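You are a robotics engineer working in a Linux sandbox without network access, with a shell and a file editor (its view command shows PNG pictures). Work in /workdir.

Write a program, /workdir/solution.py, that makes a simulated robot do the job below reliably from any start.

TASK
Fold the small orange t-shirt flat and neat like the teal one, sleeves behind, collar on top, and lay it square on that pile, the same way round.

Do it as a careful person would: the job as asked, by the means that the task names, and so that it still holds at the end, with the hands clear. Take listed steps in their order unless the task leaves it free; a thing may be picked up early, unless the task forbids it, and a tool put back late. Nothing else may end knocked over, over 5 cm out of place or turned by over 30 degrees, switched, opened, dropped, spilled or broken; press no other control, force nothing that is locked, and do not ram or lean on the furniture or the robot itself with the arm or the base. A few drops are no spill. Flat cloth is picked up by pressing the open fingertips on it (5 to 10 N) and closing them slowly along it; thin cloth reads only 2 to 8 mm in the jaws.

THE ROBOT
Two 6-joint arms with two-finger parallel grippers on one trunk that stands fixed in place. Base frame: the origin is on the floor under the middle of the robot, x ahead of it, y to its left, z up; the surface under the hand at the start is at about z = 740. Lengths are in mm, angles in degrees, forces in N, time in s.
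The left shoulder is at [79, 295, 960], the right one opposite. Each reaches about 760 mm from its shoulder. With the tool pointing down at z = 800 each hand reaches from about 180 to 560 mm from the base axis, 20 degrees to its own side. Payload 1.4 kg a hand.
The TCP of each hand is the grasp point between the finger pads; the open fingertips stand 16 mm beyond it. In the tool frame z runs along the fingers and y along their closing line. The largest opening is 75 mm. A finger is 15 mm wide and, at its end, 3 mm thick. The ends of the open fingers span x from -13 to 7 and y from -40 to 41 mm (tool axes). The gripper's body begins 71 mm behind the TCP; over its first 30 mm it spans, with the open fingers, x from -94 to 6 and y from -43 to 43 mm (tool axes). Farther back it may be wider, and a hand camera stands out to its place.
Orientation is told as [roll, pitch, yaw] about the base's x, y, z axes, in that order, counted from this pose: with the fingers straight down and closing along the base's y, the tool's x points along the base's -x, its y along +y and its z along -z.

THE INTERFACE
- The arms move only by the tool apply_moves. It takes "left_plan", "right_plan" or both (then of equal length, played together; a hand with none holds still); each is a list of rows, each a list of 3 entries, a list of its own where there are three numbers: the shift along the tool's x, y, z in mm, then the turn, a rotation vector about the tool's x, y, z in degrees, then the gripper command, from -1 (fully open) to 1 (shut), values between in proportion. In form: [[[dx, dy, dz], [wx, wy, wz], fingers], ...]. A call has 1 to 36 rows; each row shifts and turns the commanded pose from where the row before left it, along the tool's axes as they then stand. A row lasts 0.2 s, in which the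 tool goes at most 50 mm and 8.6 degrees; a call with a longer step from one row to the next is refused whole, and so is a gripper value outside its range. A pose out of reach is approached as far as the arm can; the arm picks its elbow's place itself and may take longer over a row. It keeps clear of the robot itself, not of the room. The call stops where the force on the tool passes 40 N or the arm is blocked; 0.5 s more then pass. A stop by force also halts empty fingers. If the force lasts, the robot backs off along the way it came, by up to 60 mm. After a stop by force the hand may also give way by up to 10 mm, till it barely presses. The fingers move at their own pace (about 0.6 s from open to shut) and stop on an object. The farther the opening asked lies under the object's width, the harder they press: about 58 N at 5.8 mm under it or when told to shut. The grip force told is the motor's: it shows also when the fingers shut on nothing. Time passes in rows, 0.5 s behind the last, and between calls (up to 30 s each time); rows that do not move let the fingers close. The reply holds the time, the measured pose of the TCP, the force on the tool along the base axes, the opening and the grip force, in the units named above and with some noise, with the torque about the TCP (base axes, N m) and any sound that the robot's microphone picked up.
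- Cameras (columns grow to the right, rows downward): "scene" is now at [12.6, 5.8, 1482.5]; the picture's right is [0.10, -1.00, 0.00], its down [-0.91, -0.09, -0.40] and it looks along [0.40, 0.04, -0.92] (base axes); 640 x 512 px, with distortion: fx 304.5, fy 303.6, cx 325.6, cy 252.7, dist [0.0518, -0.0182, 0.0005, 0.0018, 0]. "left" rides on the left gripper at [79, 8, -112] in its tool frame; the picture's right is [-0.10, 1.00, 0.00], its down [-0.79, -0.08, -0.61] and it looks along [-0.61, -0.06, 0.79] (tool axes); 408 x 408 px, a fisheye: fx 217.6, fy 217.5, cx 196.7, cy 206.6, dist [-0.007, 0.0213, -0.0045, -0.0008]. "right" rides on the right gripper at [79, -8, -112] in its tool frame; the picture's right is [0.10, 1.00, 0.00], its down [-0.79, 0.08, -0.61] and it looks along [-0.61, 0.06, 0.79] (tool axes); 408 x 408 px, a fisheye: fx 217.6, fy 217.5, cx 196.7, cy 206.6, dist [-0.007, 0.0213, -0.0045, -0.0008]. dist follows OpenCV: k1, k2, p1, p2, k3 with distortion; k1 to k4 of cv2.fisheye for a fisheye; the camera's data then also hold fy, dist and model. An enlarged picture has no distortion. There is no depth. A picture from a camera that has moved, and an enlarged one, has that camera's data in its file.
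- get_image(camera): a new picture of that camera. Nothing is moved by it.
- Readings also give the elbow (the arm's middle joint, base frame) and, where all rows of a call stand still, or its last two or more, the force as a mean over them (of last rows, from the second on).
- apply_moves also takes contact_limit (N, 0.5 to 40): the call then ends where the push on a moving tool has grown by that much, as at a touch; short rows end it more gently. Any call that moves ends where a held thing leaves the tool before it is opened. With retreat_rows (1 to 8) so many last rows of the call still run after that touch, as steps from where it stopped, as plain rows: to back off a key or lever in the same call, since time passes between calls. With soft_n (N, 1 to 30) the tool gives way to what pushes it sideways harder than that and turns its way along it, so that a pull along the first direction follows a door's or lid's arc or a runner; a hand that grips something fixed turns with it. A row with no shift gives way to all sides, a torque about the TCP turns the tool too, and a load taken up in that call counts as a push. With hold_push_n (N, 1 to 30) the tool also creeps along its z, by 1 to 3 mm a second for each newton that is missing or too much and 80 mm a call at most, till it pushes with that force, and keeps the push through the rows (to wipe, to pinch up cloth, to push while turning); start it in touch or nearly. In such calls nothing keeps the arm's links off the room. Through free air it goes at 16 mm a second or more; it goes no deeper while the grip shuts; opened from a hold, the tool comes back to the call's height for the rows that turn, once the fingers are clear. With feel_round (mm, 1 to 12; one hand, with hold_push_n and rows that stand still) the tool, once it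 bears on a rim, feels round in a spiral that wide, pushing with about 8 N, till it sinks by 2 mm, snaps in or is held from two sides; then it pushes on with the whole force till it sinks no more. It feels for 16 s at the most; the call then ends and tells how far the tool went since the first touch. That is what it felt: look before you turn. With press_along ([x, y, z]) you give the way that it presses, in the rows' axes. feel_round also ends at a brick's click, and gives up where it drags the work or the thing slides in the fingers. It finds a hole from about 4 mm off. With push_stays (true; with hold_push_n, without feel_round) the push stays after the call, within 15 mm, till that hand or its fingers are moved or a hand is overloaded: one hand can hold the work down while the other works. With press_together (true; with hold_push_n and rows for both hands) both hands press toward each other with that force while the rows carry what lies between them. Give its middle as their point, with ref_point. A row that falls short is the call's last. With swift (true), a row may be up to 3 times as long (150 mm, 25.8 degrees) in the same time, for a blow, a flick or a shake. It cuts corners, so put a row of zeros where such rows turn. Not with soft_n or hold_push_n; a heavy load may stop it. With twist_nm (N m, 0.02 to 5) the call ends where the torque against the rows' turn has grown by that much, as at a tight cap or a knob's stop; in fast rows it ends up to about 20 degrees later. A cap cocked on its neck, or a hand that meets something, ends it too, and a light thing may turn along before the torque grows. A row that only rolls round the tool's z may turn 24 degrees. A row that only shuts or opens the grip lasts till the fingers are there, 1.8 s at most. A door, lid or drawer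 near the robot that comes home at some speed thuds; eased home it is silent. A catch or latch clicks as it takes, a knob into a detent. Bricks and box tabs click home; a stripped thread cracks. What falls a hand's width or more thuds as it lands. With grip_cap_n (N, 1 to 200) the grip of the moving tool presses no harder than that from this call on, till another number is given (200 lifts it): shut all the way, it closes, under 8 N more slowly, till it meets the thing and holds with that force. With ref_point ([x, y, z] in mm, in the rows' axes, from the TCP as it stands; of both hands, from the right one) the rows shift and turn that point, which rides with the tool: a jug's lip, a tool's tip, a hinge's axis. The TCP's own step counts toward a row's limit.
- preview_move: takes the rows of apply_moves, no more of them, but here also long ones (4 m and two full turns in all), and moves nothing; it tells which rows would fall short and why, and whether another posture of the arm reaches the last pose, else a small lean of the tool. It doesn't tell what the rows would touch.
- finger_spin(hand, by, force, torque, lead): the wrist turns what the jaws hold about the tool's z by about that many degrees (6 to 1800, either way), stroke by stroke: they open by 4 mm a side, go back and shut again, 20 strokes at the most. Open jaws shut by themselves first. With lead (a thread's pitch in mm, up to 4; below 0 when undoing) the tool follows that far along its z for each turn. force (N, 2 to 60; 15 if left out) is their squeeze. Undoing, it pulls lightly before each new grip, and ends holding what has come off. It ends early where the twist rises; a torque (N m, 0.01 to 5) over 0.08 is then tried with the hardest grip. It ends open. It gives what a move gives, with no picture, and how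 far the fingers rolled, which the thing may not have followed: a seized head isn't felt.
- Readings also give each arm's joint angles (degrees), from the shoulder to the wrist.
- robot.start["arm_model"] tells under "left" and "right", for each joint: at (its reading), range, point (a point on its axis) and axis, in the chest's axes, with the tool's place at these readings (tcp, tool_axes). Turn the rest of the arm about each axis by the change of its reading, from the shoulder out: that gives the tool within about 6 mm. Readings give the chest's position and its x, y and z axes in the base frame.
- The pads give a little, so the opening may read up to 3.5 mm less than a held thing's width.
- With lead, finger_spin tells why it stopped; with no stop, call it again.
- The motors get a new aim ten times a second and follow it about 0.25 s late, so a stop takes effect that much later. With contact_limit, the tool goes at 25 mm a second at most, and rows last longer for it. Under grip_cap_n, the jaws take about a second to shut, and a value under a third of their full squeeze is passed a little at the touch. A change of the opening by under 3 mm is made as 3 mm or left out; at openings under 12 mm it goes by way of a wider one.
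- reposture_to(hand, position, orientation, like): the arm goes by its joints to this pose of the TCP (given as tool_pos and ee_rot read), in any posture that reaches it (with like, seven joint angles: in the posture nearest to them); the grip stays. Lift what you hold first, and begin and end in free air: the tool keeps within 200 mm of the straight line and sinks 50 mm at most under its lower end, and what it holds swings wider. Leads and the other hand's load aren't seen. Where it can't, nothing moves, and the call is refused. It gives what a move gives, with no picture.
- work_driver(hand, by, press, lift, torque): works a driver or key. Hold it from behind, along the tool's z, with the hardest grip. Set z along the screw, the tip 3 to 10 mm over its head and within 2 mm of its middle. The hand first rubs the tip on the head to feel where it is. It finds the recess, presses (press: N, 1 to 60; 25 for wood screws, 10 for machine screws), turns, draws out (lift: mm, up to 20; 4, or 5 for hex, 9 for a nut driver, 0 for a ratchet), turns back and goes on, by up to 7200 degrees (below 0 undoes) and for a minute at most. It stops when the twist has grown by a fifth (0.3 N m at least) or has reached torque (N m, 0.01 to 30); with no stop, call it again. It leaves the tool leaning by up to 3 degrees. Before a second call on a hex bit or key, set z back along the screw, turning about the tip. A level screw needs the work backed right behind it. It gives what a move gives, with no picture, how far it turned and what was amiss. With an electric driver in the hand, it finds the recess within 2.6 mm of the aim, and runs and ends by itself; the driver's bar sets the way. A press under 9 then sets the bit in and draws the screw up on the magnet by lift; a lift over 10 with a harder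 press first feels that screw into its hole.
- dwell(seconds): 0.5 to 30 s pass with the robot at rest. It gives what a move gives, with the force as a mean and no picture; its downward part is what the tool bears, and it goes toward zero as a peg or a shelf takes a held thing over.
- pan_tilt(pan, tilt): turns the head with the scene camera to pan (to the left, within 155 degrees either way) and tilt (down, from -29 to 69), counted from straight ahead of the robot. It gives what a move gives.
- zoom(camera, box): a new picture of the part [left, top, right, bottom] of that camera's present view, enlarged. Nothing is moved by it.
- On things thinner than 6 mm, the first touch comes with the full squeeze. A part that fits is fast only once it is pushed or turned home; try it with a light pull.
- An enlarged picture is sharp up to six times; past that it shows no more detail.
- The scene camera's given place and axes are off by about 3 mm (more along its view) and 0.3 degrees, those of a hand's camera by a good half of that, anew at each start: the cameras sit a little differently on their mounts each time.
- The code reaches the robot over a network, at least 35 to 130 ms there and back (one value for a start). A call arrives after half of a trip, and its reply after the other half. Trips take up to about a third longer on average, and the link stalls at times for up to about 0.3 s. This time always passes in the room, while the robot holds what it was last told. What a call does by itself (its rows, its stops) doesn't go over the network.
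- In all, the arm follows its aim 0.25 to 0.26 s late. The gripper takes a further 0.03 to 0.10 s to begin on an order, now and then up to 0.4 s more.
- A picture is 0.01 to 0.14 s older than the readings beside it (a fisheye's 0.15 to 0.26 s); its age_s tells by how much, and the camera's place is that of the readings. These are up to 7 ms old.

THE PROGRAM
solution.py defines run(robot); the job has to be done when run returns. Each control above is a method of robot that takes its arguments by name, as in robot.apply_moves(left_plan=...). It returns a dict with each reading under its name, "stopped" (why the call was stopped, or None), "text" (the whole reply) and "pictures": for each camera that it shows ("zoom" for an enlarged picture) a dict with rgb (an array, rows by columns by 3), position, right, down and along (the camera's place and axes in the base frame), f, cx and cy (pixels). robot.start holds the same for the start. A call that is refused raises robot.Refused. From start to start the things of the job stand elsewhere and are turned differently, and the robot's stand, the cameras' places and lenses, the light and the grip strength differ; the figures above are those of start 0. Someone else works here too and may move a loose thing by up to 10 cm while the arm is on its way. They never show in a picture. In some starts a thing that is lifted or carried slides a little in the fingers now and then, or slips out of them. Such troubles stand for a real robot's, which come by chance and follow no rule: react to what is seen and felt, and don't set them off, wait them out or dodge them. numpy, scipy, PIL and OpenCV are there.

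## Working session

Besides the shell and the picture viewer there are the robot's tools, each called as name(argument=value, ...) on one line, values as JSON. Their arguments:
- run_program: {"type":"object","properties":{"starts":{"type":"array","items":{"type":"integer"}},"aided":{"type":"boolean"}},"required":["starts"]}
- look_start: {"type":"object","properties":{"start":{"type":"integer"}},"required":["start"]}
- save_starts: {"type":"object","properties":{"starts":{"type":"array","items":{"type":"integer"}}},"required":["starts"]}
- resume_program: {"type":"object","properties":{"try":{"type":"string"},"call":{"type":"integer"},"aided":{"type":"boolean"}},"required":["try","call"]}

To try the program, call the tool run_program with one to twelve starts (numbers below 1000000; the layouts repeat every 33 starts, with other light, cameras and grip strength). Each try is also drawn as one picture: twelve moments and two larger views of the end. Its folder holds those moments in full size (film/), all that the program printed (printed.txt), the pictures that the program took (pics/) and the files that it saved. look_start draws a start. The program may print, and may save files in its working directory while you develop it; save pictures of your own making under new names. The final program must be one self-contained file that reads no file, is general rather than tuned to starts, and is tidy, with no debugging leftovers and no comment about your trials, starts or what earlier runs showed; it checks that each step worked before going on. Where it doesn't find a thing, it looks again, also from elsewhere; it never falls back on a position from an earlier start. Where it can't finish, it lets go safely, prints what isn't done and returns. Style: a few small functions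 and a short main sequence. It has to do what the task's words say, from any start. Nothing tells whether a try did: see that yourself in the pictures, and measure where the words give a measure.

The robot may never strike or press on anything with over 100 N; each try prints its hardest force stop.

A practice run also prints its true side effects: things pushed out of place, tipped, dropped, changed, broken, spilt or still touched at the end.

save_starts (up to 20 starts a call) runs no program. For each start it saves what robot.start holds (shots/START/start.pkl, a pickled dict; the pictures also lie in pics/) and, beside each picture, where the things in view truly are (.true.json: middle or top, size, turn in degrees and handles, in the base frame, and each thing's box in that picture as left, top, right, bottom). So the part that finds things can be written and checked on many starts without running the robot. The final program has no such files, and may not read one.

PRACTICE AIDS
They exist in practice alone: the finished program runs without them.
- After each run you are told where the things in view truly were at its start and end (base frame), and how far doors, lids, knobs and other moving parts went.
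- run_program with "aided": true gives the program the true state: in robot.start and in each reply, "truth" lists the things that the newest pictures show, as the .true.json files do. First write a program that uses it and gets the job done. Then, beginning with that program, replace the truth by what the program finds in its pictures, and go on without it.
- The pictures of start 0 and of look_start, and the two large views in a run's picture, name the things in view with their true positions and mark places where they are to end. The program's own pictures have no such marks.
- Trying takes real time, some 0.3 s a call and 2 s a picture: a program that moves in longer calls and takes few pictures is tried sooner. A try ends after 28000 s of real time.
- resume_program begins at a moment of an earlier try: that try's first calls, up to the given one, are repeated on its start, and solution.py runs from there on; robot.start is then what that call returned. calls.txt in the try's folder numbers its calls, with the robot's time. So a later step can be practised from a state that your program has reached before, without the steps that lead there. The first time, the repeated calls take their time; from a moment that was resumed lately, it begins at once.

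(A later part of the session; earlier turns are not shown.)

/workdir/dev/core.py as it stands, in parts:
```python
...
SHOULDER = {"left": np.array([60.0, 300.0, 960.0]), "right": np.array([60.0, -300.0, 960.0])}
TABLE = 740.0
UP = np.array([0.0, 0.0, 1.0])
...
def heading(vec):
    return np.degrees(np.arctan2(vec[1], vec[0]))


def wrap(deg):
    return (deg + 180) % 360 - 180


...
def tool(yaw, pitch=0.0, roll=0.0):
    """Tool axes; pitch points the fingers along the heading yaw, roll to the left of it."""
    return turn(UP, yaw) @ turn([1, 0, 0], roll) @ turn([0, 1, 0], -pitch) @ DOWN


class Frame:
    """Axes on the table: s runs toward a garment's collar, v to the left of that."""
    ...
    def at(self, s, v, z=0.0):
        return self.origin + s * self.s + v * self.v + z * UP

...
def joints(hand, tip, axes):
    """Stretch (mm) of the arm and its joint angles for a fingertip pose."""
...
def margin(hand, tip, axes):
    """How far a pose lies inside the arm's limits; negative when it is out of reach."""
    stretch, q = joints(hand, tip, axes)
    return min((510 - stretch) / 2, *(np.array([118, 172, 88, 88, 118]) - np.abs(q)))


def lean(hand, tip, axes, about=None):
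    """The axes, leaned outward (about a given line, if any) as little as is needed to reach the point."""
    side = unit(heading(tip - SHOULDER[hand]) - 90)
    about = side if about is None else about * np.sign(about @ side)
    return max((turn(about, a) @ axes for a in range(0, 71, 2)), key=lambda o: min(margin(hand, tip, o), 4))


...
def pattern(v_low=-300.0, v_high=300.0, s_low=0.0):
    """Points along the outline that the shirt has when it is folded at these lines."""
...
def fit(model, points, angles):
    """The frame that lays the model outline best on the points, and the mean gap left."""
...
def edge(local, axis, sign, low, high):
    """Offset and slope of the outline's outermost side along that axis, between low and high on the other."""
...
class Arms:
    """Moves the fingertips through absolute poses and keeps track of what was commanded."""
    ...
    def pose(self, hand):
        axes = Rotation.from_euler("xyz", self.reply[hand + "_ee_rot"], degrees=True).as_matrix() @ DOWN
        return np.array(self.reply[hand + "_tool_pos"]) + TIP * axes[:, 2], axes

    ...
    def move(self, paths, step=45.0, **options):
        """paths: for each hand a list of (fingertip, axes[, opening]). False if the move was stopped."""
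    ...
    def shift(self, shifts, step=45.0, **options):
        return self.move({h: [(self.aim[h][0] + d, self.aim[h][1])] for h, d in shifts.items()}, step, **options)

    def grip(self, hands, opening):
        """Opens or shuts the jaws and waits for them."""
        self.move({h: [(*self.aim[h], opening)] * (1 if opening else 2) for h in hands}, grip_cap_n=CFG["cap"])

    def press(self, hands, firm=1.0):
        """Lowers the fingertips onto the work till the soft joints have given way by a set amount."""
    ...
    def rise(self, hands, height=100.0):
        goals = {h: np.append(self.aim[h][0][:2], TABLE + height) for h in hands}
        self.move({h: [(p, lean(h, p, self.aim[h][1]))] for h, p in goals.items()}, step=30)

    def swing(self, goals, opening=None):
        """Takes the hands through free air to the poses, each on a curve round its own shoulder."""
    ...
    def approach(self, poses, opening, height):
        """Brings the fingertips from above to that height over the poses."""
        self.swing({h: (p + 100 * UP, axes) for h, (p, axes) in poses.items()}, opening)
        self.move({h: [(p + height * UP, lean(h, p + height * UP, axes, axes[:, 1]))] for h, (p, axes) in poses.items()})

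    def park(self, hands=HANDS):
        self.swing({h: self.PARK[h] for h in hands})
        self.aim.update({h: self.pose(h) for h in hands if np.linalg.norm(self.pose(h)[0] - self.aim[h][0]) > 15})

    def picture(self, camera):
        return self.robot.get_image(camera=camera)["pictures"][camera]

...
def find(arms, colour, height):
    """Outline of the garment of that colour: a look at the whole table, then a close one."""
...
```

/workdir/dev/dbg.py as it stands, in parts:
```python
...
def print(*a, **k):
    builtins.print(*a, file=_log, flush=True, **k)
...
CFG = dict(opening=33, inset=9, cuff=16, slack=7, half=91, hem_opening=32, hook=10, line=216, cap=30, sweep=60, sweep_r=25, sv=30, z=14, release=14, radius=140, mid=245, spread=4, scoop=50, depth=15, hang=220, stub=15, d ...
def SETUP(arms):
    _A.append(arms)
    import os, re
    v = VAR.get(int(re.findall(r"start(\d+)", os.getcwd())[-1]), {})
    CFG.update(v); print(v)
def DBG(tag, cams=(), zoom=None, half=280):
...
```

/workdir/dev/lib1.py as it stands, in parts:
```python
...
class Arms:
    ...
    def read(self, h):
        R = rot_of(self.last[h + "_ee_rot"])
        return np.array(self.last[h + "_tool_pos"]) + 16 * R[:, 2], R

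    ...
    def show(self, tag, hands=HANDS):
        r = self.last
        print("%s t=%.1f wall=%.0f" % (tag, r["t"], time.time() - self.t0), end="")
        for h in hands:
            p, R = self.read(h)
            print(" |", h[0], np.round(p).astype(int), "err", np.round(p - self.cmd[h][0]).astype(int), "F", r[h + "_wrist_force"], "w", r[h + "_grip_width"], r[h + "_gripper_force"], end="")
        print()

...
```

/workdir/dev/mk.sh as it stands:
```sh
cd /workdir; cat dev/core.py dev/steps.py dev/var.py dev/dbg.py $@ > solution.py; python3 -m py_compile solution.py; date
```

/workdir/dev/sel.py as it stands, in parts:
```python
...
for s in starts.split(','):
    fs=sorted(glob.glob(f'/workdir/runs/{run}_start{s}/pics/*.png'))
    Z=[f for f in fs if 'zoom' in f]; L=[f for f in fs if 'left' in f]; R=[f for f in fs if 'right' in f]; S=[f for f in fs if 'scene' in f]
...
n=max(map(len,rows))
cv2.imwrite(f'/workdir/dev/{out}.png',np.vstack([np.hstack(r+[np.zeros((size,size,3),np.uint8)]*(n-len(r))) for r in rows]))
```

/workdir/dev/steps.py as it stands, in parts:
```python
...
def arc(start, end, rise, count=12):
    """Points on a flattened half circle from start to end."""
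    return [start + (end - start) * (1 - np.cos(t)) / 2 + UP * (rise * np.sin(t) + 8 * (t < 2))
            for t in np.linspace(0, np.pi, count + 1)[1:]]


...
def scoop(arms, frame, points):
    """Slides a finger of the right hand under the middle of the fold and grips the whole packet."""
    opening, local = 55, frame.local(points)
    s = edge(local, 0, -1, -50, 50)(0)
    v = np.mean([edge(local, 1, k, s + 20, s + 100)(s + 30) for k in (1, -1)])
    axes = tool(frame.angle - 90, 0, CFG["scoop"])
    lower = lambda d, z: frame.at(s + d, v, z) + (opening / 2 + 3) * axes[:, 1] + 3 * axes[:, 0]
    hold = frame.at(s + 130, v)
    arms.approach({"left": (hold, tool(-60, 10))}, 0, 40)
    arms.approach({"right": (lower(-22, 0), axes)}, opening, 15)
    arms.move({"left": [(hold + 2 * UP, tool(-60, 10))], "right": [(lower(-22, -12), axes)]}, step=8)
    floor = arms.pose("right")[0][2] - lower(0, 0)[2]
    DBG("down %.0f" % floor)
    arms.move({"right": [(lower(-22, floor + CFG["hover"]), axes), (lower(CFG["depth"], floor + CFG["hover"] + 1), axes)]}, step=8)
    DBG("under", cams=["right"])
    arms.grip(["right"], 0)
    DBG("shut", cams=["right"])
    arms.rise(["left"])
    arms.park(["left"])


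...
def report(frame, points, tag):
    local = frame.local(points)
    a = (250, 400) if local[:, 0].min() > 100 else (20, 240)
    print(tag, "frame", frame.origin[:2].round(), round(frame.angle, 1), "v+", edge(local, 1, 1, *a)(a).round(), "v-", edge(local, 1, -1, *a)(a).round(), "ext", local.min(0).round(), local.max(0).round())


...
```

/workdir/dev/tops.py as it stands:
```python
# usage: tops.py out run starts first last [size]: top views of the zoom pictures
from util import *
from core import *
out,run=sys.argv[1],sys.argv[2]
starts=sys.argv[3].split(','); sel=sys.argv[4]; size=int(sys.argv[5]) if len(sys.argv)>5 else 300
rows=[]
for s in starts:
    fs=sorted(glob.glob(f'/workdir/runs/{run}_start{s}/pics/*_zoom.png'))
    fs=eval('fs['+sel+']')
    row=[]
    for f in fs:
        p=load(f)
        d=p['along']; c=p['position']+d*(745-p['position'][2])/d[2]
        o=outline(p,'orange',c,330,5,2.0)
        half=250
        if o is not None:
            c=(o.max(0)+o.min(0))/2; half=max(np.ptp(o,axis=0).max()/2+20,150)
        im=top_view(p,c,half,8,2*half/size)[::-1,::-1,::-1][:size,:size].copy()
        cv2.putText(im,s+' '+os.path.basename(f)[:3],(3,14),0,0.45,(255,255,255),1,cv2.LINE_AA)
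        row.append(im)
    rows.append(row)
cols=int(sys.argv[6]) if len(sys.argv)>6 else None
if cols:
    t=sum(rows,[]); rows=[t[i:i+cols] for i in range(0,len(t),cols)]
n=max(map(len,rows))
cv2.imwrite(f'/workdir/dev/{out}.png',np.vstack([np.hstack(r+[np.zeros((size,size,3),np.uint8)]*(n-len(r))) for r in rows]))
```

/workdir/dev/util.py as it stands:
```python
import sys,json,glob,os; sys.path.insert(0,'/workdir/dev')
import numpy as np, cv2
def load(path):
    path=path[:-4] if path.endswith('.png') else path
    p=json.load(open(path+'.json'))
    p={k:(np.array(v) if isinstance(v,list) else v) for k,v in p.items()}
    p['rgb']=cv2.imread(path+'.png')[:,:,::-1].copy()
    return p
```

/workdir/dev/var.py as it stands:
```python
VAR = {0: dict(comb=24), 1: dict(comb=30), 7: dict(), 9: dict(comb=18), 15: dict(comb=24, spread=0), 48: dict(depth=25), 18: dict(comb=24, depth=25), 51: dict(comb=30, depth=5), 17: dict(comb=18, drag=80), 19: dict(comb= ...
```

View /workdir/start0/pics/000_scene.png

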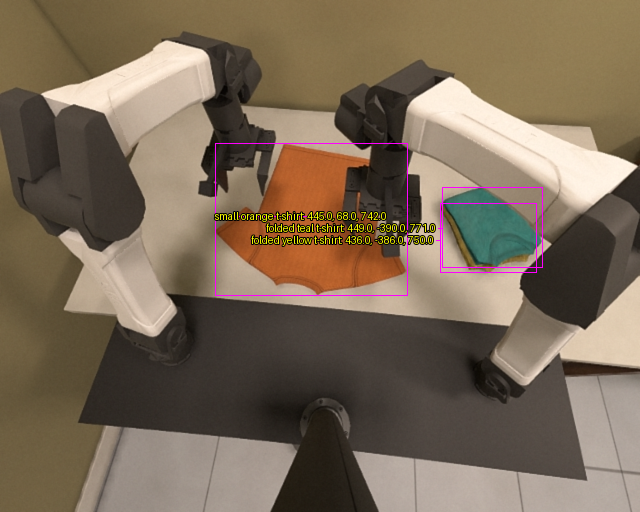

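```bash
cd /workdir/dev; python3 tops.py a 011 0,7,17,48 "4:" 280; cat ../runs/011_start17/log.txt | cut -c1-220; ls ../runs/011_start17 ../runs/011_start17/film; nproc; free -g; python3 -c "import mujoco; print(mujoco.__version__)"; pip list 2>/dev/null | head -50
```

```text
{'comb': 18, 'drag': 80}
gap 3.117985354633823
turned frame [ 509. -189.] 92.8 v+ [166. 163.] v- [-164. -163.] ext [   3. -255.] [447. 253.]
pressed {'right': [2.0, 11.0], 'left': [1.0, 8.0]} t=31/132 | l [271 131 742] e[ 1 -3 12] F[-2  1 13] w33.1 | r [ 370 -181  743] e[ 4  3 13] F[-2  0  7] w32.9
pressed {'right': [-3.0, 3.0], 'left': [-4.0, 3.0]} t=34/155 | l [274 138 742] e[ 3 -3 12] F[-1  0 12] w33.0 | r [ 373 -172  743] e[ 5  1 13] F[-1  1  7] w32.9
pressed {'right': [-2.0, 0.0], 'left': [-1.0, 0.0]} t=38/178 | l [269 142 742] e[ 2 -3 11] F[-1  1 11] w33.0 | r [ 371 -169  742] e[ 7  2 13] F[-2  0  8] w32.9
lifted t=41/218 | l [266 146 756] e[-1  1 -2] F[ 1 -1 -2] w2.8 | r [ 363 -172  752] e[-1 -2 -6] F[-1  0 -1] w3.9
swept t=46/336 | l [557 154 756] e[-1 -2  2] F[-1  0  1] w13.8 | r [ 464 -163  757] e[1 1 3] F[-3 -1  1] w13.9
near frame [ 487. -195.] 91.5 v+ [81. 87.] v- [-162. -158.] ext [  -0. -251.] [446.  88.]
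slid frame [ 334. -180.] 90.5 v+ [80. 85.] v- [-164. -158.] ext [  -0. -250.] [448.  88.]
pressed {'right': [3.0, 8.0], 'left': [7.0, 7.0]} t=77/479 | l [550 149 740] e[ 4 -1 19] F[-1  1  5] w33.0 | r [ 474 -162  743] e[ 4  4 17] F[0 0 5] w32.9
pressed {'right': [-3.0, 4.0], 'left': [-1.0, 3.0]} t=81/517 | l [557 154 740] e[ 4 -3 19] F[-3  0  5] w33.1 | r [ 478 -156  742] e[ 5  2 17] F[0 0 5] w32.9
pressed {'right': [-3.0, 0.0]} t=85/556 | l [557 154 740] e[ 4 -3 19] F[-2  2  5] w33.0 | r [ 475 -152  742] e[ 6  2 17] F[ 0 -2  5] w33.0
lifted t=89/601 | l [547 156 745] e[ -6  -1 -13] F[ 4  0 -1] w3.5 | r [ 466 -157  748] e[ -4  -3 -10] F[ 2  1 -1] w2.9
swept t=99/710 | l [283 150 756] e[-1 -1 -2] F[ 2  0 -1] w14.3 | r [ 408 -154  751] e[ 0 -2 -3] F[2 0 0] w13.9
strip frame [ 351. -182.] 89.9 v+ [92. 93.] v- [-88. -97.] ext [  3. -95.] [444.  93.]
pressed {'left': None, 'right': [6.0, 5.0]} t=113/765 | l [ 415 -167  745] e[ 7 -4 18] F[0 2 2] w32.3 | r [ 289 -157  749] e[ 8  6 12] F[-3 -2 12] w31.7
pressed {'right': [2.0, -1.0]} t=115/800 | l [ 415 -167  745] e[ 7 -4 17] F[-1  2  3] w32.3 | r [ 296 -150  750] e[ 9  7 12] F[-4 -2 13] w31.7
lifted t=119/850 | l [ 409 -161  748] e[  1   2 -10] F[-1  0 -1] w3.5 | r [ 288 -155  757] e[ 1  2 -1] F[ 2  0 -2] w3.8
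over t=123/915 | l [418 217 768] e[3 1 4] F[-1 -1  1] w3.5 | r [299 231 775] e[ 3  1 11] F[-2 -5  1] w3.8
  stopped: None ['left hand out of reach, approached as far as the arm can: row 3 (row 3: the arm would meet the other arm; short by 15.0 mm and 7.0 degrees)']
comb t=126/951 | l [409 193 805] e[0 0 0] F[ 2  0 -2] w0.0 | r [301 189 803] e[0 0 0] F[1 2 1] w1.7
  stopped: None ['left hand out of reach, approached as far as the arm can: row 1 (row 1: the arm would meet the other arm; short by 11.0 mm and 4.0 degrees)']
combed t=127/962 | l [411 196 805] e[0 0 0] F[ 1  0 -1] w0.0 | r [303 192 802] e[0 0 0] F[-3 -5  1] w1.7
  stopped: None ['right hand out of reach, approached as far as the arm can: row 2 (row 2: the arm would meet the other arm; short by 10.0 mm and 0.0 degrees)']
  stopped: None ['right hand out of reach, approached as far as the arm can: row 1 (row 1: the arm would meet the other arm; short by 29.0 mm and 4.0 degrees)']
pile [ 370. -509.  740.] -10.4 [219. 190.]
pack frame [ 266. -184.] 82.1 v+ [38. 66.] v- [-93. -51.] ext [247. -93.] [445.  65.]
  stopped: None ['left hand out of reach, approached as far as the arm can: row 1 (row 1: the arm would meet the other arm; short by 18.0 mm and 8.0 degrees)']
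  stopped: None ['left hand out of reach, approached as far as the arm can: row 1 (row 1: the arm would meet the other arm; short by 23.0 mm and 8.0 degrees)']
  stopped: stopped in row 3 (right hand): the arm was blocked; the commanded pose is now the measured one []
down 11 t=138/1038 | l [353 193 748] e[11 -1  6] F[0 1 4] w0.0 | r [322  65 775] e[ 1  2 23] F[-2 -8 10] w54.5
under t=141/1061 | l [353 193 748] e[11 -1  6] F[0 0 3] w0.0 | r [328  99 781] e[2 0 5] F[-1 -1  0] w54.8
shut t=144/1100 | l [353 192 748] e[11 -1  6] F[0 0 4] w0.0 | r [328 100 780] e[2 1 3] F[ 0 -1  0] w5.8
hang t=152/1160 | r [ 308 -128  998] e[-2  2 -4] F[-2  0 -3] w5.7
above t=157/1186 | r [ 200 -476  999] e[-2  2 -3] F[ 0  2 -1] w5.6
half t=159/1198 | r [ 334 -501  903] e[1 0 0] F[-3  3 -1] w5.6
laid t=161/1211 | r [ 460 -524  808] e[-3  0  4] F[-5  4  0] w5.6
free t=164/1224 | r [ 486 -528  827] e[-2  0 -7] F[ 4 -1  0] w44.6
final [-8.  7.] -22.3 [244. 212.]
../runs/011_start17:
calls.txt
film
film.png
log.txt
pics
printed.txt
solution.py

../runs/011_start17/film:
00_0s.png
01_9s.png
02_23s.png
03_40s.png
04_52s.png
05_68s.png
06_85s.png
07_104s.png
08_118s.png
09_129s.png
10_157s.png
11_168s.png
2
               total        used        free      shared  buff/cache   available
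Mem:               3           0           3           0           0           3
Swap:              0           0           0
3.10.0[ WARN:0@2.398] global loadsave.cpp:1063 imwrite_ Unsupported depth image for selected encoder is fallbacked to CV_8U.
```

View /workdir/dev/a.png

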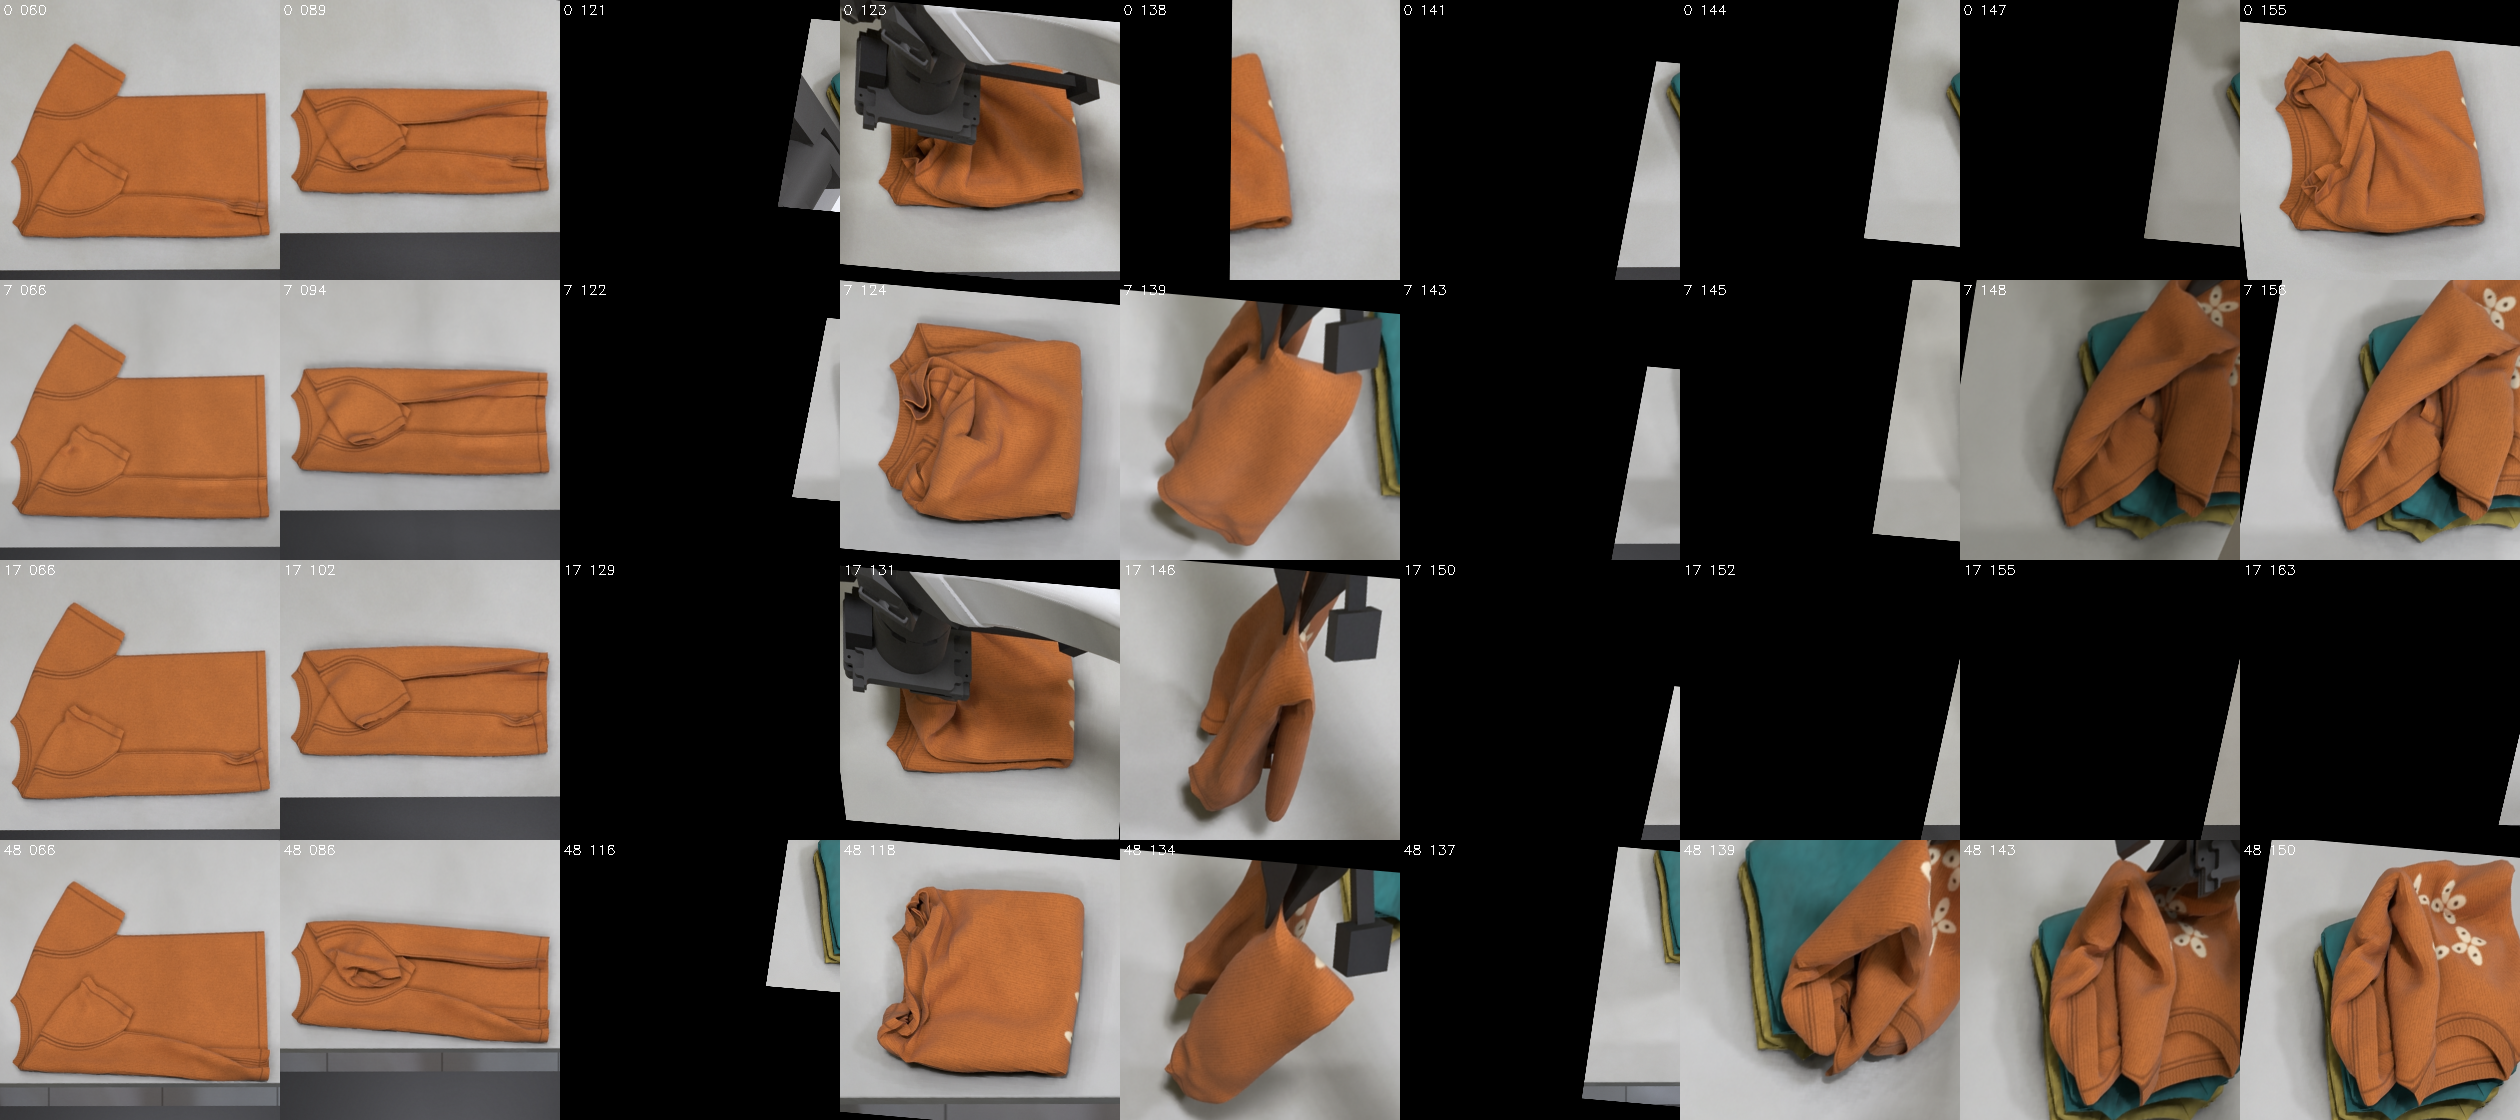

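```bash
cd /workdir; sed -n 80,96p runs/011_start0/calls.txt | cut -c1-160; cat runs/011_start0/log.txt | cut -c1-200 | head -20; python3 - <<'E'
import json,glob,sys
sys.path.insert(0,'dev')
from core import *
f=sorted(glob.glob('shots/0/**/*scene*.true.json',recursive=True))[0]
print(open(f).read()[:1500])
E
```

```text
80 109.6 s get_image
81 109.7 s get_image
82 111.0 s apply_moves
83 111.7 s apply_moves
84 112.7 s apply_moves
85 112.8 s get_image
86 113.6 s apply_moves
87 114.4 s apply_moves
88 115.4 s apply_moves
89 115.4 s get_image
90 118.2 s apply_moves
91 118.9 s apply_moves
92 123.6 s apply_moves
93 124.6 s apply_moves
94 125.3 s apply_moves
95 126.7 s apply_moves
96 126.8 s get_image
{'comb': 24}
gap 2.4758662923831976
turned frame [ 518. -174.] 96.4 v+ [166. 163.] v- [-164. -163.] ext [   2. -256.] [448. 255.]
pressed {'right': [1.0, 4.0], 'left': [4.0, 0.0]} t=32/138 | l [260 131 742] e[ 2 -2 12] F[-1  0 13] w33.0 | r [ 378 -177  743] e[ 3  3 13] F[-3 -1  8] w33.0
pressed {'right': [0.0, 3.0], 'left': [0.0, 2.0]} t=36/166 | l [263 131 742] e[ 1 -2 12] F[-2  0 13] w33.0 | r [ 380 -174  744] e[ 4  2 13] F[-2  0  7] w33.0
lifted t=40/221 | l [261 134 755] e[-1  1 -3] F[ 1 -1 -2] w3.0 | r [ 372 -179  752] e[-3 -3 -6] F[ 2  0 -2] w3.0
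swept t=45/335 | l [553 161 758] e[ 0 -2  4] F[-4  2  0] w14.0 | r [ 472 -162  758] e[1 2 4] F[-2  0  1] w14.0
near frame [ 500. -178.] 95.3 v+ [87. 87.] v- [-161. -158.] ext [  -2. -250.] [448.  88.]
slid frame [ 330. -182.] 90.1 v+ [86. 87.] v- [-163. -159.] ext [  -2. -251.] [448.  87.]
pressed {'right': [5.0, 1.0], 'left': [4.0, -4.0]} t=77/474 | l [549 147 741] e[ 5  1 18] F[-2  1  6] w33.0 | r [ 469 -165  744] e[ 5  3 16] F[-2  0  6] w33.0
pressed {'right': [-1.0, -1.0], 'left': [0.0, -2.0]} t=81/518 | l [552 144 741] e[ 5  2 19] F[-1  1  5] w33.0 | r [ 473 -165  743] e[ 4  3 17] F[-2  1  6] w33.0
lifted t=85/557 | l [542 145 745] e[ -6   3 -13] F[-2  1 -1] w2.5 | r [ 467 -169  750] e[-2 -1 -8] F[ 2  0 -1] w3.5
swept t=95/653 | l [279 144 756] e[ 0  0 -2] F[ 2 -1 -1] w13.5 | r [ 397 -166  751] e[ 2 -1 -3] F[2 0 0] w14.5
strip frame [ 343. -187.] 89.9 v+ [88. 91.] v- [-88. -90.] ext [  1. -91.] [445.  91.]
pressed {'left': None, 'right': [3.0, -4.0]} t=110/706 | l [ 410 -175  748] e[10 -6 20] F[-3  4  4] w31.5 | r [ 287 -164  749] e[ 9  6 12] F[-2 -3 13] w32.2
pressed {'right': [3.0, -5.0]} t=113/748 | l [ 411 -175  748] e[10 -6 20] F[0 2 4] w31.5 | r [ 288 -167  750] e[ 7  7 12] F[-3 -2 14] w32.2
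pressed {'right': [1.0, -2.0]} t=115/786 | l [ 411 -175  748] e[10 -6 20] F[-1  1  4] w31.5 | r [ 289 -173  749] e[ 5  6 11] F[-4 -2 13] w32.5
lifted t=119/833 | l [ 405 -170  750] e[ 4 -1 -8] F[-1  1  0] w3.8 | r [ 280 -177  755] e[-3  2 -3] F[ 0 -1 -1] w2.0
over t=124/904 | l [415 210 767] e[4 0 3] F[-2  0  1] w3.8 | r [290 213 769] e[0 0 5] F[0 0 1] w2.0
  stopped: None ['left hand out of reach, approached as far as the arm can: row 3 (row 3: the arm would meet the other arm; short by 14.0 mm and 6.0 degrees)']
{"time_s": 0.0, "things": [{"name": "small orange t-shirt", "centre": [445.0, 68.0, 742.0], "corners": [[652.0, -129.0, 742.0], [697.0, 201.0, 742.0], [366.0, 333.0, 743.0], [297.0, -167.0, 743.0]], "top_z": 748.0, "own_corners": [[697.0, 201.0, 742.0], [652.0, -129.0, 742.0], [297.0, -167.0, 743.0], [366.0, 333.0, 743.0]], "lies_open": 1.0, "neck": [244.0, 95.0, 742.0], "box": [215, 143, 407, 295]}, {"name": "folded teal t-shirt", "centre": [449.0, -390.0, 771.0], "size": [189.0, 229.0, 21.0], "yaw": 114.0, "tilt": 0, "foot_top_z": [761.0, 782.0], "box": [442, 187, 542, 267]}, {"name": "folded yellow t-shirt", "centre": [436.0, -386.0, 750.0], "size": [189.0, 229.0, 21.0], "yaw": 112.0, "tilt": 0, "foot_top_z": [738.0, 762.0], "box": [440, 203, 536, 272]}]}
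```

```bash
cd /workdir; grep -n zoom runs/011_start0/calls.txt | cut -c1-100; python3 - <<'E'
import json,glob,sys
sys.path.insert(0,'dev')
from core import *
for s in range(33):
    f=sorted(glob.glob(f'shots/{s}/**/*scene*.true.json',recursive=True))[0]
    t=[x for x in json.load(open(f))['things'] if 'teal' in x['name']]
    if not t: print(s,None); continue
    t=t[0]; c=np.array(t['centre']); a=wrap(t['yaw']-90); a=(a+90)%180-90
    F=Frame(c,a); near=F.at(-114,0); far=F.at(114,0); left=F.at(0,95)
    S=SHOULDER['right']
    print(s,c[:2],round(a),'near',near[:2].round(),'r %.0f b %.0f'%(np.linalg.norm((near-S)[:2]),heading(near-S)),'far r %.0f b %.0f'%(np.linalg.norm((far-S)[:2]),heading(far-S)), 'leftdist %.0f'%np.linalg.norm((left-SHOULDER['left'])[:2]))
E
```

```text
4:4 5.2 s zoom
6:6 5.4 s zoom
17:17 24.3 s zoom
39:39 51.2 s zoom
50:50 67.6 s zoom
74:74 101.2 s zoom
102:102 129.4 s zoom
104:104 129.6 s zoom
117:117 151.3 s zoom
120:120 155.7 s zoom
122:122 157.5 s zoom
125:125 159.5 s zoom
132:132 167.0 s zoom
0 [ 449. -390.] 24 near [ 345. -436.] r 316 b -26 far r 495 b -5 leftdist 698
1 [ 364. -412.] 7 near [ 251. -426.] r 229 b -33 far r 429 b -13 leftdist 683
2 [ 430. -476.] 31 near [ 332. -535.] r 359 b -41 far r 482 b -14 leftdist 765
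3 [ 383. -424.] 25 near [ 280. -472.] r 279 b -38 far r 433 b -10 leftdist 698
4 [ 392. -375.] 1 near [ 278. -377.] r 231 b -19 far r 452 b -9 leftdist 667
5 [ 420. -565.] 20 near [ 313. -604.] r 395 b -50 far r 519 b -26 leftdist 842
6 [ 442. -287.] -29 near [ 342. -232.] r 290 b 14 far r 484 b -5 leftdist 661
7 [ 415. -405.] 10 near [ 303. -425.] r 273 b -27 far r 475 b -10 leftdist 699
8 [ 410. -393.] 19 near [ 302. -430.] r 275 b -28 far r 461 b -7 leftdist 682
9 [ 367. -294.] -6 near [ 254. -282.] r 194 b 5 far r 420 b -1 leftdist 592
10 [ 470. -477.] 13 near [ 359. -503.] r 361 b -34 far r 543 b -16 leftdist 787
11 [ 333. -455.] 19 near [ 225. -492.] r 253 b -49 far r 399 b -17 leftdist 708
12 [ 430. -481.] 29 near [ 330. -536.] r 359 b -41 far r 486 b -15 leftdist 769
13 [ 311. -457.] 5 near [ 197. -467.] r 216 b -51 far r 393 b -22 leftdist 705
14 [ 444. -491.] -23 near [ 339. -446.] r 315 b -28 far r 543 b -26 leftdist 820
15 [ 552. -340.] 11 near [ 440. -362.] r 385 b -9 far r 604 b -2 leftdist 724
16 [ 436. -288.] 11 near [ 324. -310.] r 264 b -2 far r 489 b 4 leftdist 611
17 [ 371. -511.] -11 near [ 259. -489.] r 275 b -44 far r 483 b -29 leftdist 790
18 [ 355. -295.] -12 near [ 243. -271.] r 186 b 9 far r 407 b -3 leftdist 593
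19 [ 355. -374.] 25 near [ 252. -422.] r 227 b -33 far r 399 b -4 leftdist 641
20 [ 469. -318.] 1 near [ 355. -320.] r 296 b -4 far r 523 b -2 leftdist 663
21 [ 444. -333.] 32 near [ 347. -393.] r 302 b -18 far r 481 b 3 leftdist 645
22 [ 359. -361.] -18 near [ 251. -326.] r 192 b -8 far r 419 b -13 leftdist 658
23 [ 359. -329.] 2 near [ 245. -333.] r 188 b -10 far r 414 b -3 leftdist 610
24 None
25 [ 558. -482.] 20 near [ 451. -521.] r 449 b -29 far r 622 b -13 leftdist 835
26 None
27 [ 335. -469.] 22 near [ 229. -512.] r 271 b -51 far r 401 b -18 leftdist 722
28 [ 328. -395.] -13 near [ 217. -369.] r 172 b -24 far r 398 b -18 leftdist 668
29 [ 431. -339.] 9 near [ 318. -357.] r 265 b -12 far r 484 b -3 leftdist 651
30 [ 436. -395.] 31 near [ 338. -454.] r 318 b -29 far r 475 b -4 leftdist 695
31 [ 410. -361.] -20 near [ 303. -322.] r 244 b -5 far r 468 b -12 leftdist 688
32 [ 307. -510.] -3 near [ 193. -504.] r 244 b -57 far r 421 b -31 leftdist 758
```

```bash
cd /workdir/dev; cat > exp.py <<'E'

import os
RUN = int(re.findall(r"(\d+)_start", os.getcwd())[-1])

def watch(arms):
    arms.swing({"left": (np.array([400.0, 520.0, 860.0]), tool(-70, 25))}, 75)

def hem_one(arms, frame, points, line, mode):
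    local = frame.local(points)
    hem = edge(local, 0, -1, -50, 50)(0)
    v = np.mean([edge(local, 1, k, 20, 150)(30) for k in (1, -1)])
    hand = "right"
    if mode == "pinch":
        s = hem + 9 + 16.5
        axes = tool(frame.angle - 90)
        start = frame.at(s, v) + 3 * axes[:, 0]
        arms.approach({hand: (start, axes)}, 33, 18)
        arms.press([hand]); DBG("pressed", cams=["right"])
        arms.grip([hand], 0)
        arms.shift({hand: UP * (TABLE + 18 - arms.aim[hand][0][2])})
        end = frame.at(2 * line - s, v, 26) + 3 * axes[:, 0]
        path = [(p, lean(hand, p, axes)) for p in arc(start, end, 0.7 * (line - s), 20)]
    else:
        opening = 40
        axes = tool(frame.angle - 90, 0, 55)
        lower = lambda d, z: frame.at(hem + d, v, z) + (opening / 2 + 3) * axes[:, 1] + 3 * axes[:, 0]
        arms.approach({hand: (lower(-22, 0), axes)}, opening, 15)
        arms.move({hand: [(lower(-22, -12), axes)]}, step=8)
        floor = arms.pose(hand)[0][2] - lower(0, 0)[2]
        DBG("down %.0f" % floor)
        arms.move({hand: [(lower(-22, floor - 3), axes), (lower(30, floor - 2), axes)]}, step=8)
        DBG("under", cams=["right"], zoom=frame.at(100, 0), half=200)
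        arms.grip([hand], 0)
        start = arms.aim[hand][0]
        end = frame.at(2 * line - hem - 25, v, 30) + 3 * axes[:, 0]
        tips = arc(start, end, 0.7 * (line - hem - 25), 20)
        path = [(p, lean(hand, p, tool(frame.angle - 90, 0, 55 * max(0, 1 - i / 10)))) for i, p in enumerate(tips)]
    DBG("lifted", cams=["right"])
    for a, b in ((0, 7), (7, 12), (12, 16), (16, 20)):
        arms.move({hand: path[a:b]}); DBG("arc", cams=["left"], zoom=frame.at(300, 0), half=220)
    arms.grip([hand], 14)
    p = arms.aim[hand][0] + frame.s * 50
    arms.move({hand: [(p, lean(hand, p, arms.aim[hand][1]))]}, step=15)
    DBG("swept", cams=["left"])
    arms.rise([hand]); arms.park([hand])

def run(robot):
    arms = Arms(robot)
    SETUP(arms)
    half = CFG["half"]
    points = find(arms, "orange", 7)
    frame, gap = fit(pattern(-half, half), points, [90]); report(frame, points, "strip")
    watch(arms)
    hem_one(arms, frame, points, 212, ["pinch", "scoop"][RUN % 2])
    arms.picture("left")
    points = find(arms, "orange", 14)
    frame, gap = fit(pattern(-half, half, CFG["line"]), points, [90]); report(frame, points, "pack")
E
echo "VAR = {}" > var.py; bash mk.sh dev/exp.py; python3 -c "
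from core import *
print(margin('left',np.array([400.0, 520.0, 860.0]), tool(-70, 25)), joints('left',np.array([400.0, 520.0, 860.0]), tool(-70, 25)))"
```

```text
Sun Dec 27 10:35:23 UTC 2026
8.32409282636101 (np.float64(434.8241723689345), array([  37.02515564,   79.07402601,   72.081505  ,  -23.70536451,
       -109.67590717]))
```

resume_program(try="011_start0", call=74)

```text
start 0: the program ran to its end; ended at 132 s after 32 calls; force stops 0; side effects: none; picture: runs/012_start0/film.png
truly, at the start (base frame, mm): small orange t-shirt middle [445.0, 68.0, 742.0], its own corners (two of the hem, then the upper outer ends) [[697.0, 201.0, 742.0], [652.0, -129.0, 742.0], [297.0, -167.0, 743.0], [366.0, 333.0, 743.0]], the middle of its top edge [244.0, 95.0, 742.0], 100% lying open; folded teal t-shirt middle [449.0, -390.0, 771.0], turned 114.0 degrees; folded yellow t-shirt middle [436.0, -386.0, 750.0], turned 112.0 degrees
truly, at the end (base frame, mm): small orange t-shirt middle [349.0, 116.0, 754.0], its own corners (two of the hem, then the upper outer ends) [[424.0, 159.0, 754.0], [321.0, 226.0, 744.0], [399.0, 131.0, 754.0], [298.0, 146.0, 751.0]], the middle of its top edge [344.0, 232.0, 742.0], 27% lying open; folded teal t-shirt middle [449.0, -390.0, 771.0], turned 114.0 degrees; folded yellow t-shirt middle [436.0, -386.0, 750.0], turned 112.0 degrees
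```

resume_program(try="011_start0", call=74)

```text
start 0: the program ran to its end; ended at 131 s after 31 calls; force stops 1, the hardest at 40 N; side effects: none; picture: runs/013_start0/film.png
truly, at the start (base frame, mm): small orange t-shirt middle [445.0, 68.0, 742.0], its own corners (two of the hem, then the upper outer ends) [[697.0, 201.0, 742.0], [652.0, -129.0, 742.0], [297.0, -167.0, 743.0], [366.0, 333.0, 743.0]], the middle of its top edge [244.0, 95.0, 742.0], 100% lying open; folded teal t-shirt middle [449.0, -390.0, 771.0], turned 114.0 degrees; folded yellow t-shirt middle [436.0, -386.0, 750.0], turned 112.0 degrees
truly, at the end (base frame, mm): small orange t-shirt middle [347.0, 41.0, 747.0], its own corners (two of the hem, then the upper outer ends) [[406.0, -185.0, 768.0], [304.0, -179.0, 766.0], [396.0, 141.0, 760.0], [302.0, 149.0, 765.0]], the middle of its top edge [341.0, 242.0, 742.0], 52% lying open; folded teal t-shirt middle [449.0, -390.0, 771.0], turned 114.0 degrees; folded yellow t-shirt middle [436.0, -386.0, 750.0], turned 112.0 degrees
```

```bash
cd /workdir; ls -d runs/01[2-9]*; cat runs/01[2-9]*/log.txt | cut -c1-200
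```

```text
runs/012_start0
runs/013_start0
{}
strip frame [ 343. -187.] 89.9 v+ [88. 91.] v- [-88. -90.] ext [  1. -91.] [444.  91.]
pressed t=112/497 | l [399 524 862] e[-1  4  2] F[-1 -1 -1] w75.0 | r [ 348 -156  742] e[ 8  0 14] F[0 0 7] w32.5
lifted t=115/527 | l [399 524 862] e[-1  4  2] F[-2 -2  0] w75.0 | r [ 343 -158  756] e[ 3 -2 -2] F[ 1  1 -1] w3.8
arc t=117/541 | l [399 524 862] e[-1  4  2] F[-2 -2  0] w75.0 | r [345 -60 871] e[ 5 -3  3] F[-2 -2 -1] w3.8
arc t=119/555 | l [399 524 862] e[-1  4  2] F[-1 -1 -1] w75.0 | r [349  78 890] e[ 9 -3  4] F[1 0 1] w3.8
arc t=121/568 | l [399 524 862] e[-1  4  2] F[-1 -1 -1] w75.0 | r [351 165 841] e[10 -6  4] F[-2 -3  0] w3.8
arc t=122/579 | l [399 524 862] e[-1  4  2] F[ 0 -1  0] w75.0 | r [353 200 772] e[12 -6  6] F[-3 -5  0] w3.8
swept t=125/595 | l [399 524 862] e[-1  4  2] F[-1  0  0] w75.0 | r [353 252 772] e[12 -4  6] F[2 2 0] w13.8
pack frame [ 344. -196.] 90.0 v+ [93. 91.] v- [-95. -92.] ext [ 216. -103.] [443.  94.]
{}
strip frame [ 343. -187.] 89.9 v+ [88. 91.] v- [-88. -90.] ext [  1. -91.] [444.  91.]
down -5 t=110/8 | l [399 523 862] e[-1  3  2] F[-1 -2  0] w75.0 | r [ 344 -193  754] e[ 4 -3  7] F[-2 -1  3] w39.5
  stopped: stopped in row 6 (right hand): the force on the tool passed its limit at 40 N (the readings are from after the stop); th []
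under t=111/10 | l [399 523 862] e[-1  3  2] F[0 0 0] w75.0 | r [ 350 -179  755] e[0 0 0] F[-1 -1  0] w39.5
lifted t=114/16 | l [399 523 862] e[-1  3  2] F[0 0 0] w75.0 | r [ 350 -179  755] e[0 0 0] F[0 0 1] w0.0
arc t=116/20 | l [399 523 862] e[-1  3  2] F[0 0 0] w75.0 | r [347 -74 882] e[ 0 -1  1] F[-1 -1  0] w0.0
arc t=118/23 | l [399 523 862] e[-1  3  2] F[ 0  0 -1] w75.0 | r [344  71 899] e[ 0 -3  5] F[-2 -4 -1] w0.0
arc t=119/26 | l [399 523 862] e[-1  3  2] F[-1  1  0] w75.0 | r [344 166 847] e[ 3 -4  4] F[-4 -5  0] w0.0
arc t=121/29 | l [399 523 862] e[-1  3  2] F[0 0 0] w75.0 | r [347 206 779] e[ 6 -1  9] F[-2  0  1] w0.0
swept t=123/35 | l [399 523 862] e[-1  3  2] F[0 0 0] w75.0 | r [346 255 775] e[ 6 -2  5] F[-1 -2  1] w14.0
pack frame [ 339. -296.] 89.8 v+ [90. 87.] v- [-88. -89.] ext [112. -90.] [551.  90.]
```

```bash
cd /workdir/dev; cat > show.py <<'E'
# usage: show.py out size cols run[,run] [expr]: pictures of runs in order
import cv2,glob,numpy as np,os,sys
out,size,cols,runs=sys.argv[1:5]; size=int(size); cols=int(cols); expr=sys.argv[5] if len(sys.argv)>5 else 'A'
rows=[]
for r in runs.split(','):
    d=glob.glob(f'/workdir/runs/{r}*')[0]
    fs=sorted(glob.glob(d+'/pics/*.png'))
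    Z=[f for f in fs if 'zoom' in f]; L=[f for f in fs if 'left' in f]; R=[f for f in fs if 'right' in f]; S=[f for f in fs if 'scene' in f]
    A=[f for f in fs if 'scene' not in f]
    t=[]
    for f in eval(expr):
        im=cv2.imread(f)
        if 'right' in f: im=im[30:330,50:350]
        if 'left' in f: im=im[10:310,50:350]
        h,w=im.shape[:2]; m=max(h,w); c=np.zeros((m,m,3),np.uint8); c[:h,:w]=im
        im=cv2.resize(c,(size,size),interpolation=cv2.INTER_AREA); cv2.putText(im,f'{r} '+os.path.basename(f)[:-4],(3,14),0,0.45,(255,255,255),1); t.append(im)
    rows+=[t[i:i+cols] for i in range(0,len(t),cols)]
cv2.imwrite(f'/workdir/dev/{out}.png',np.vstack([np.hstack(r+[np.zeros((size,size,3),np.uint8)]*(cols-len(r))) for r in rows]))
E
python3 show.py a 320 5 012; python3 show.py b 320 5 013 "A[:5]"
```

```text
(no output)
```

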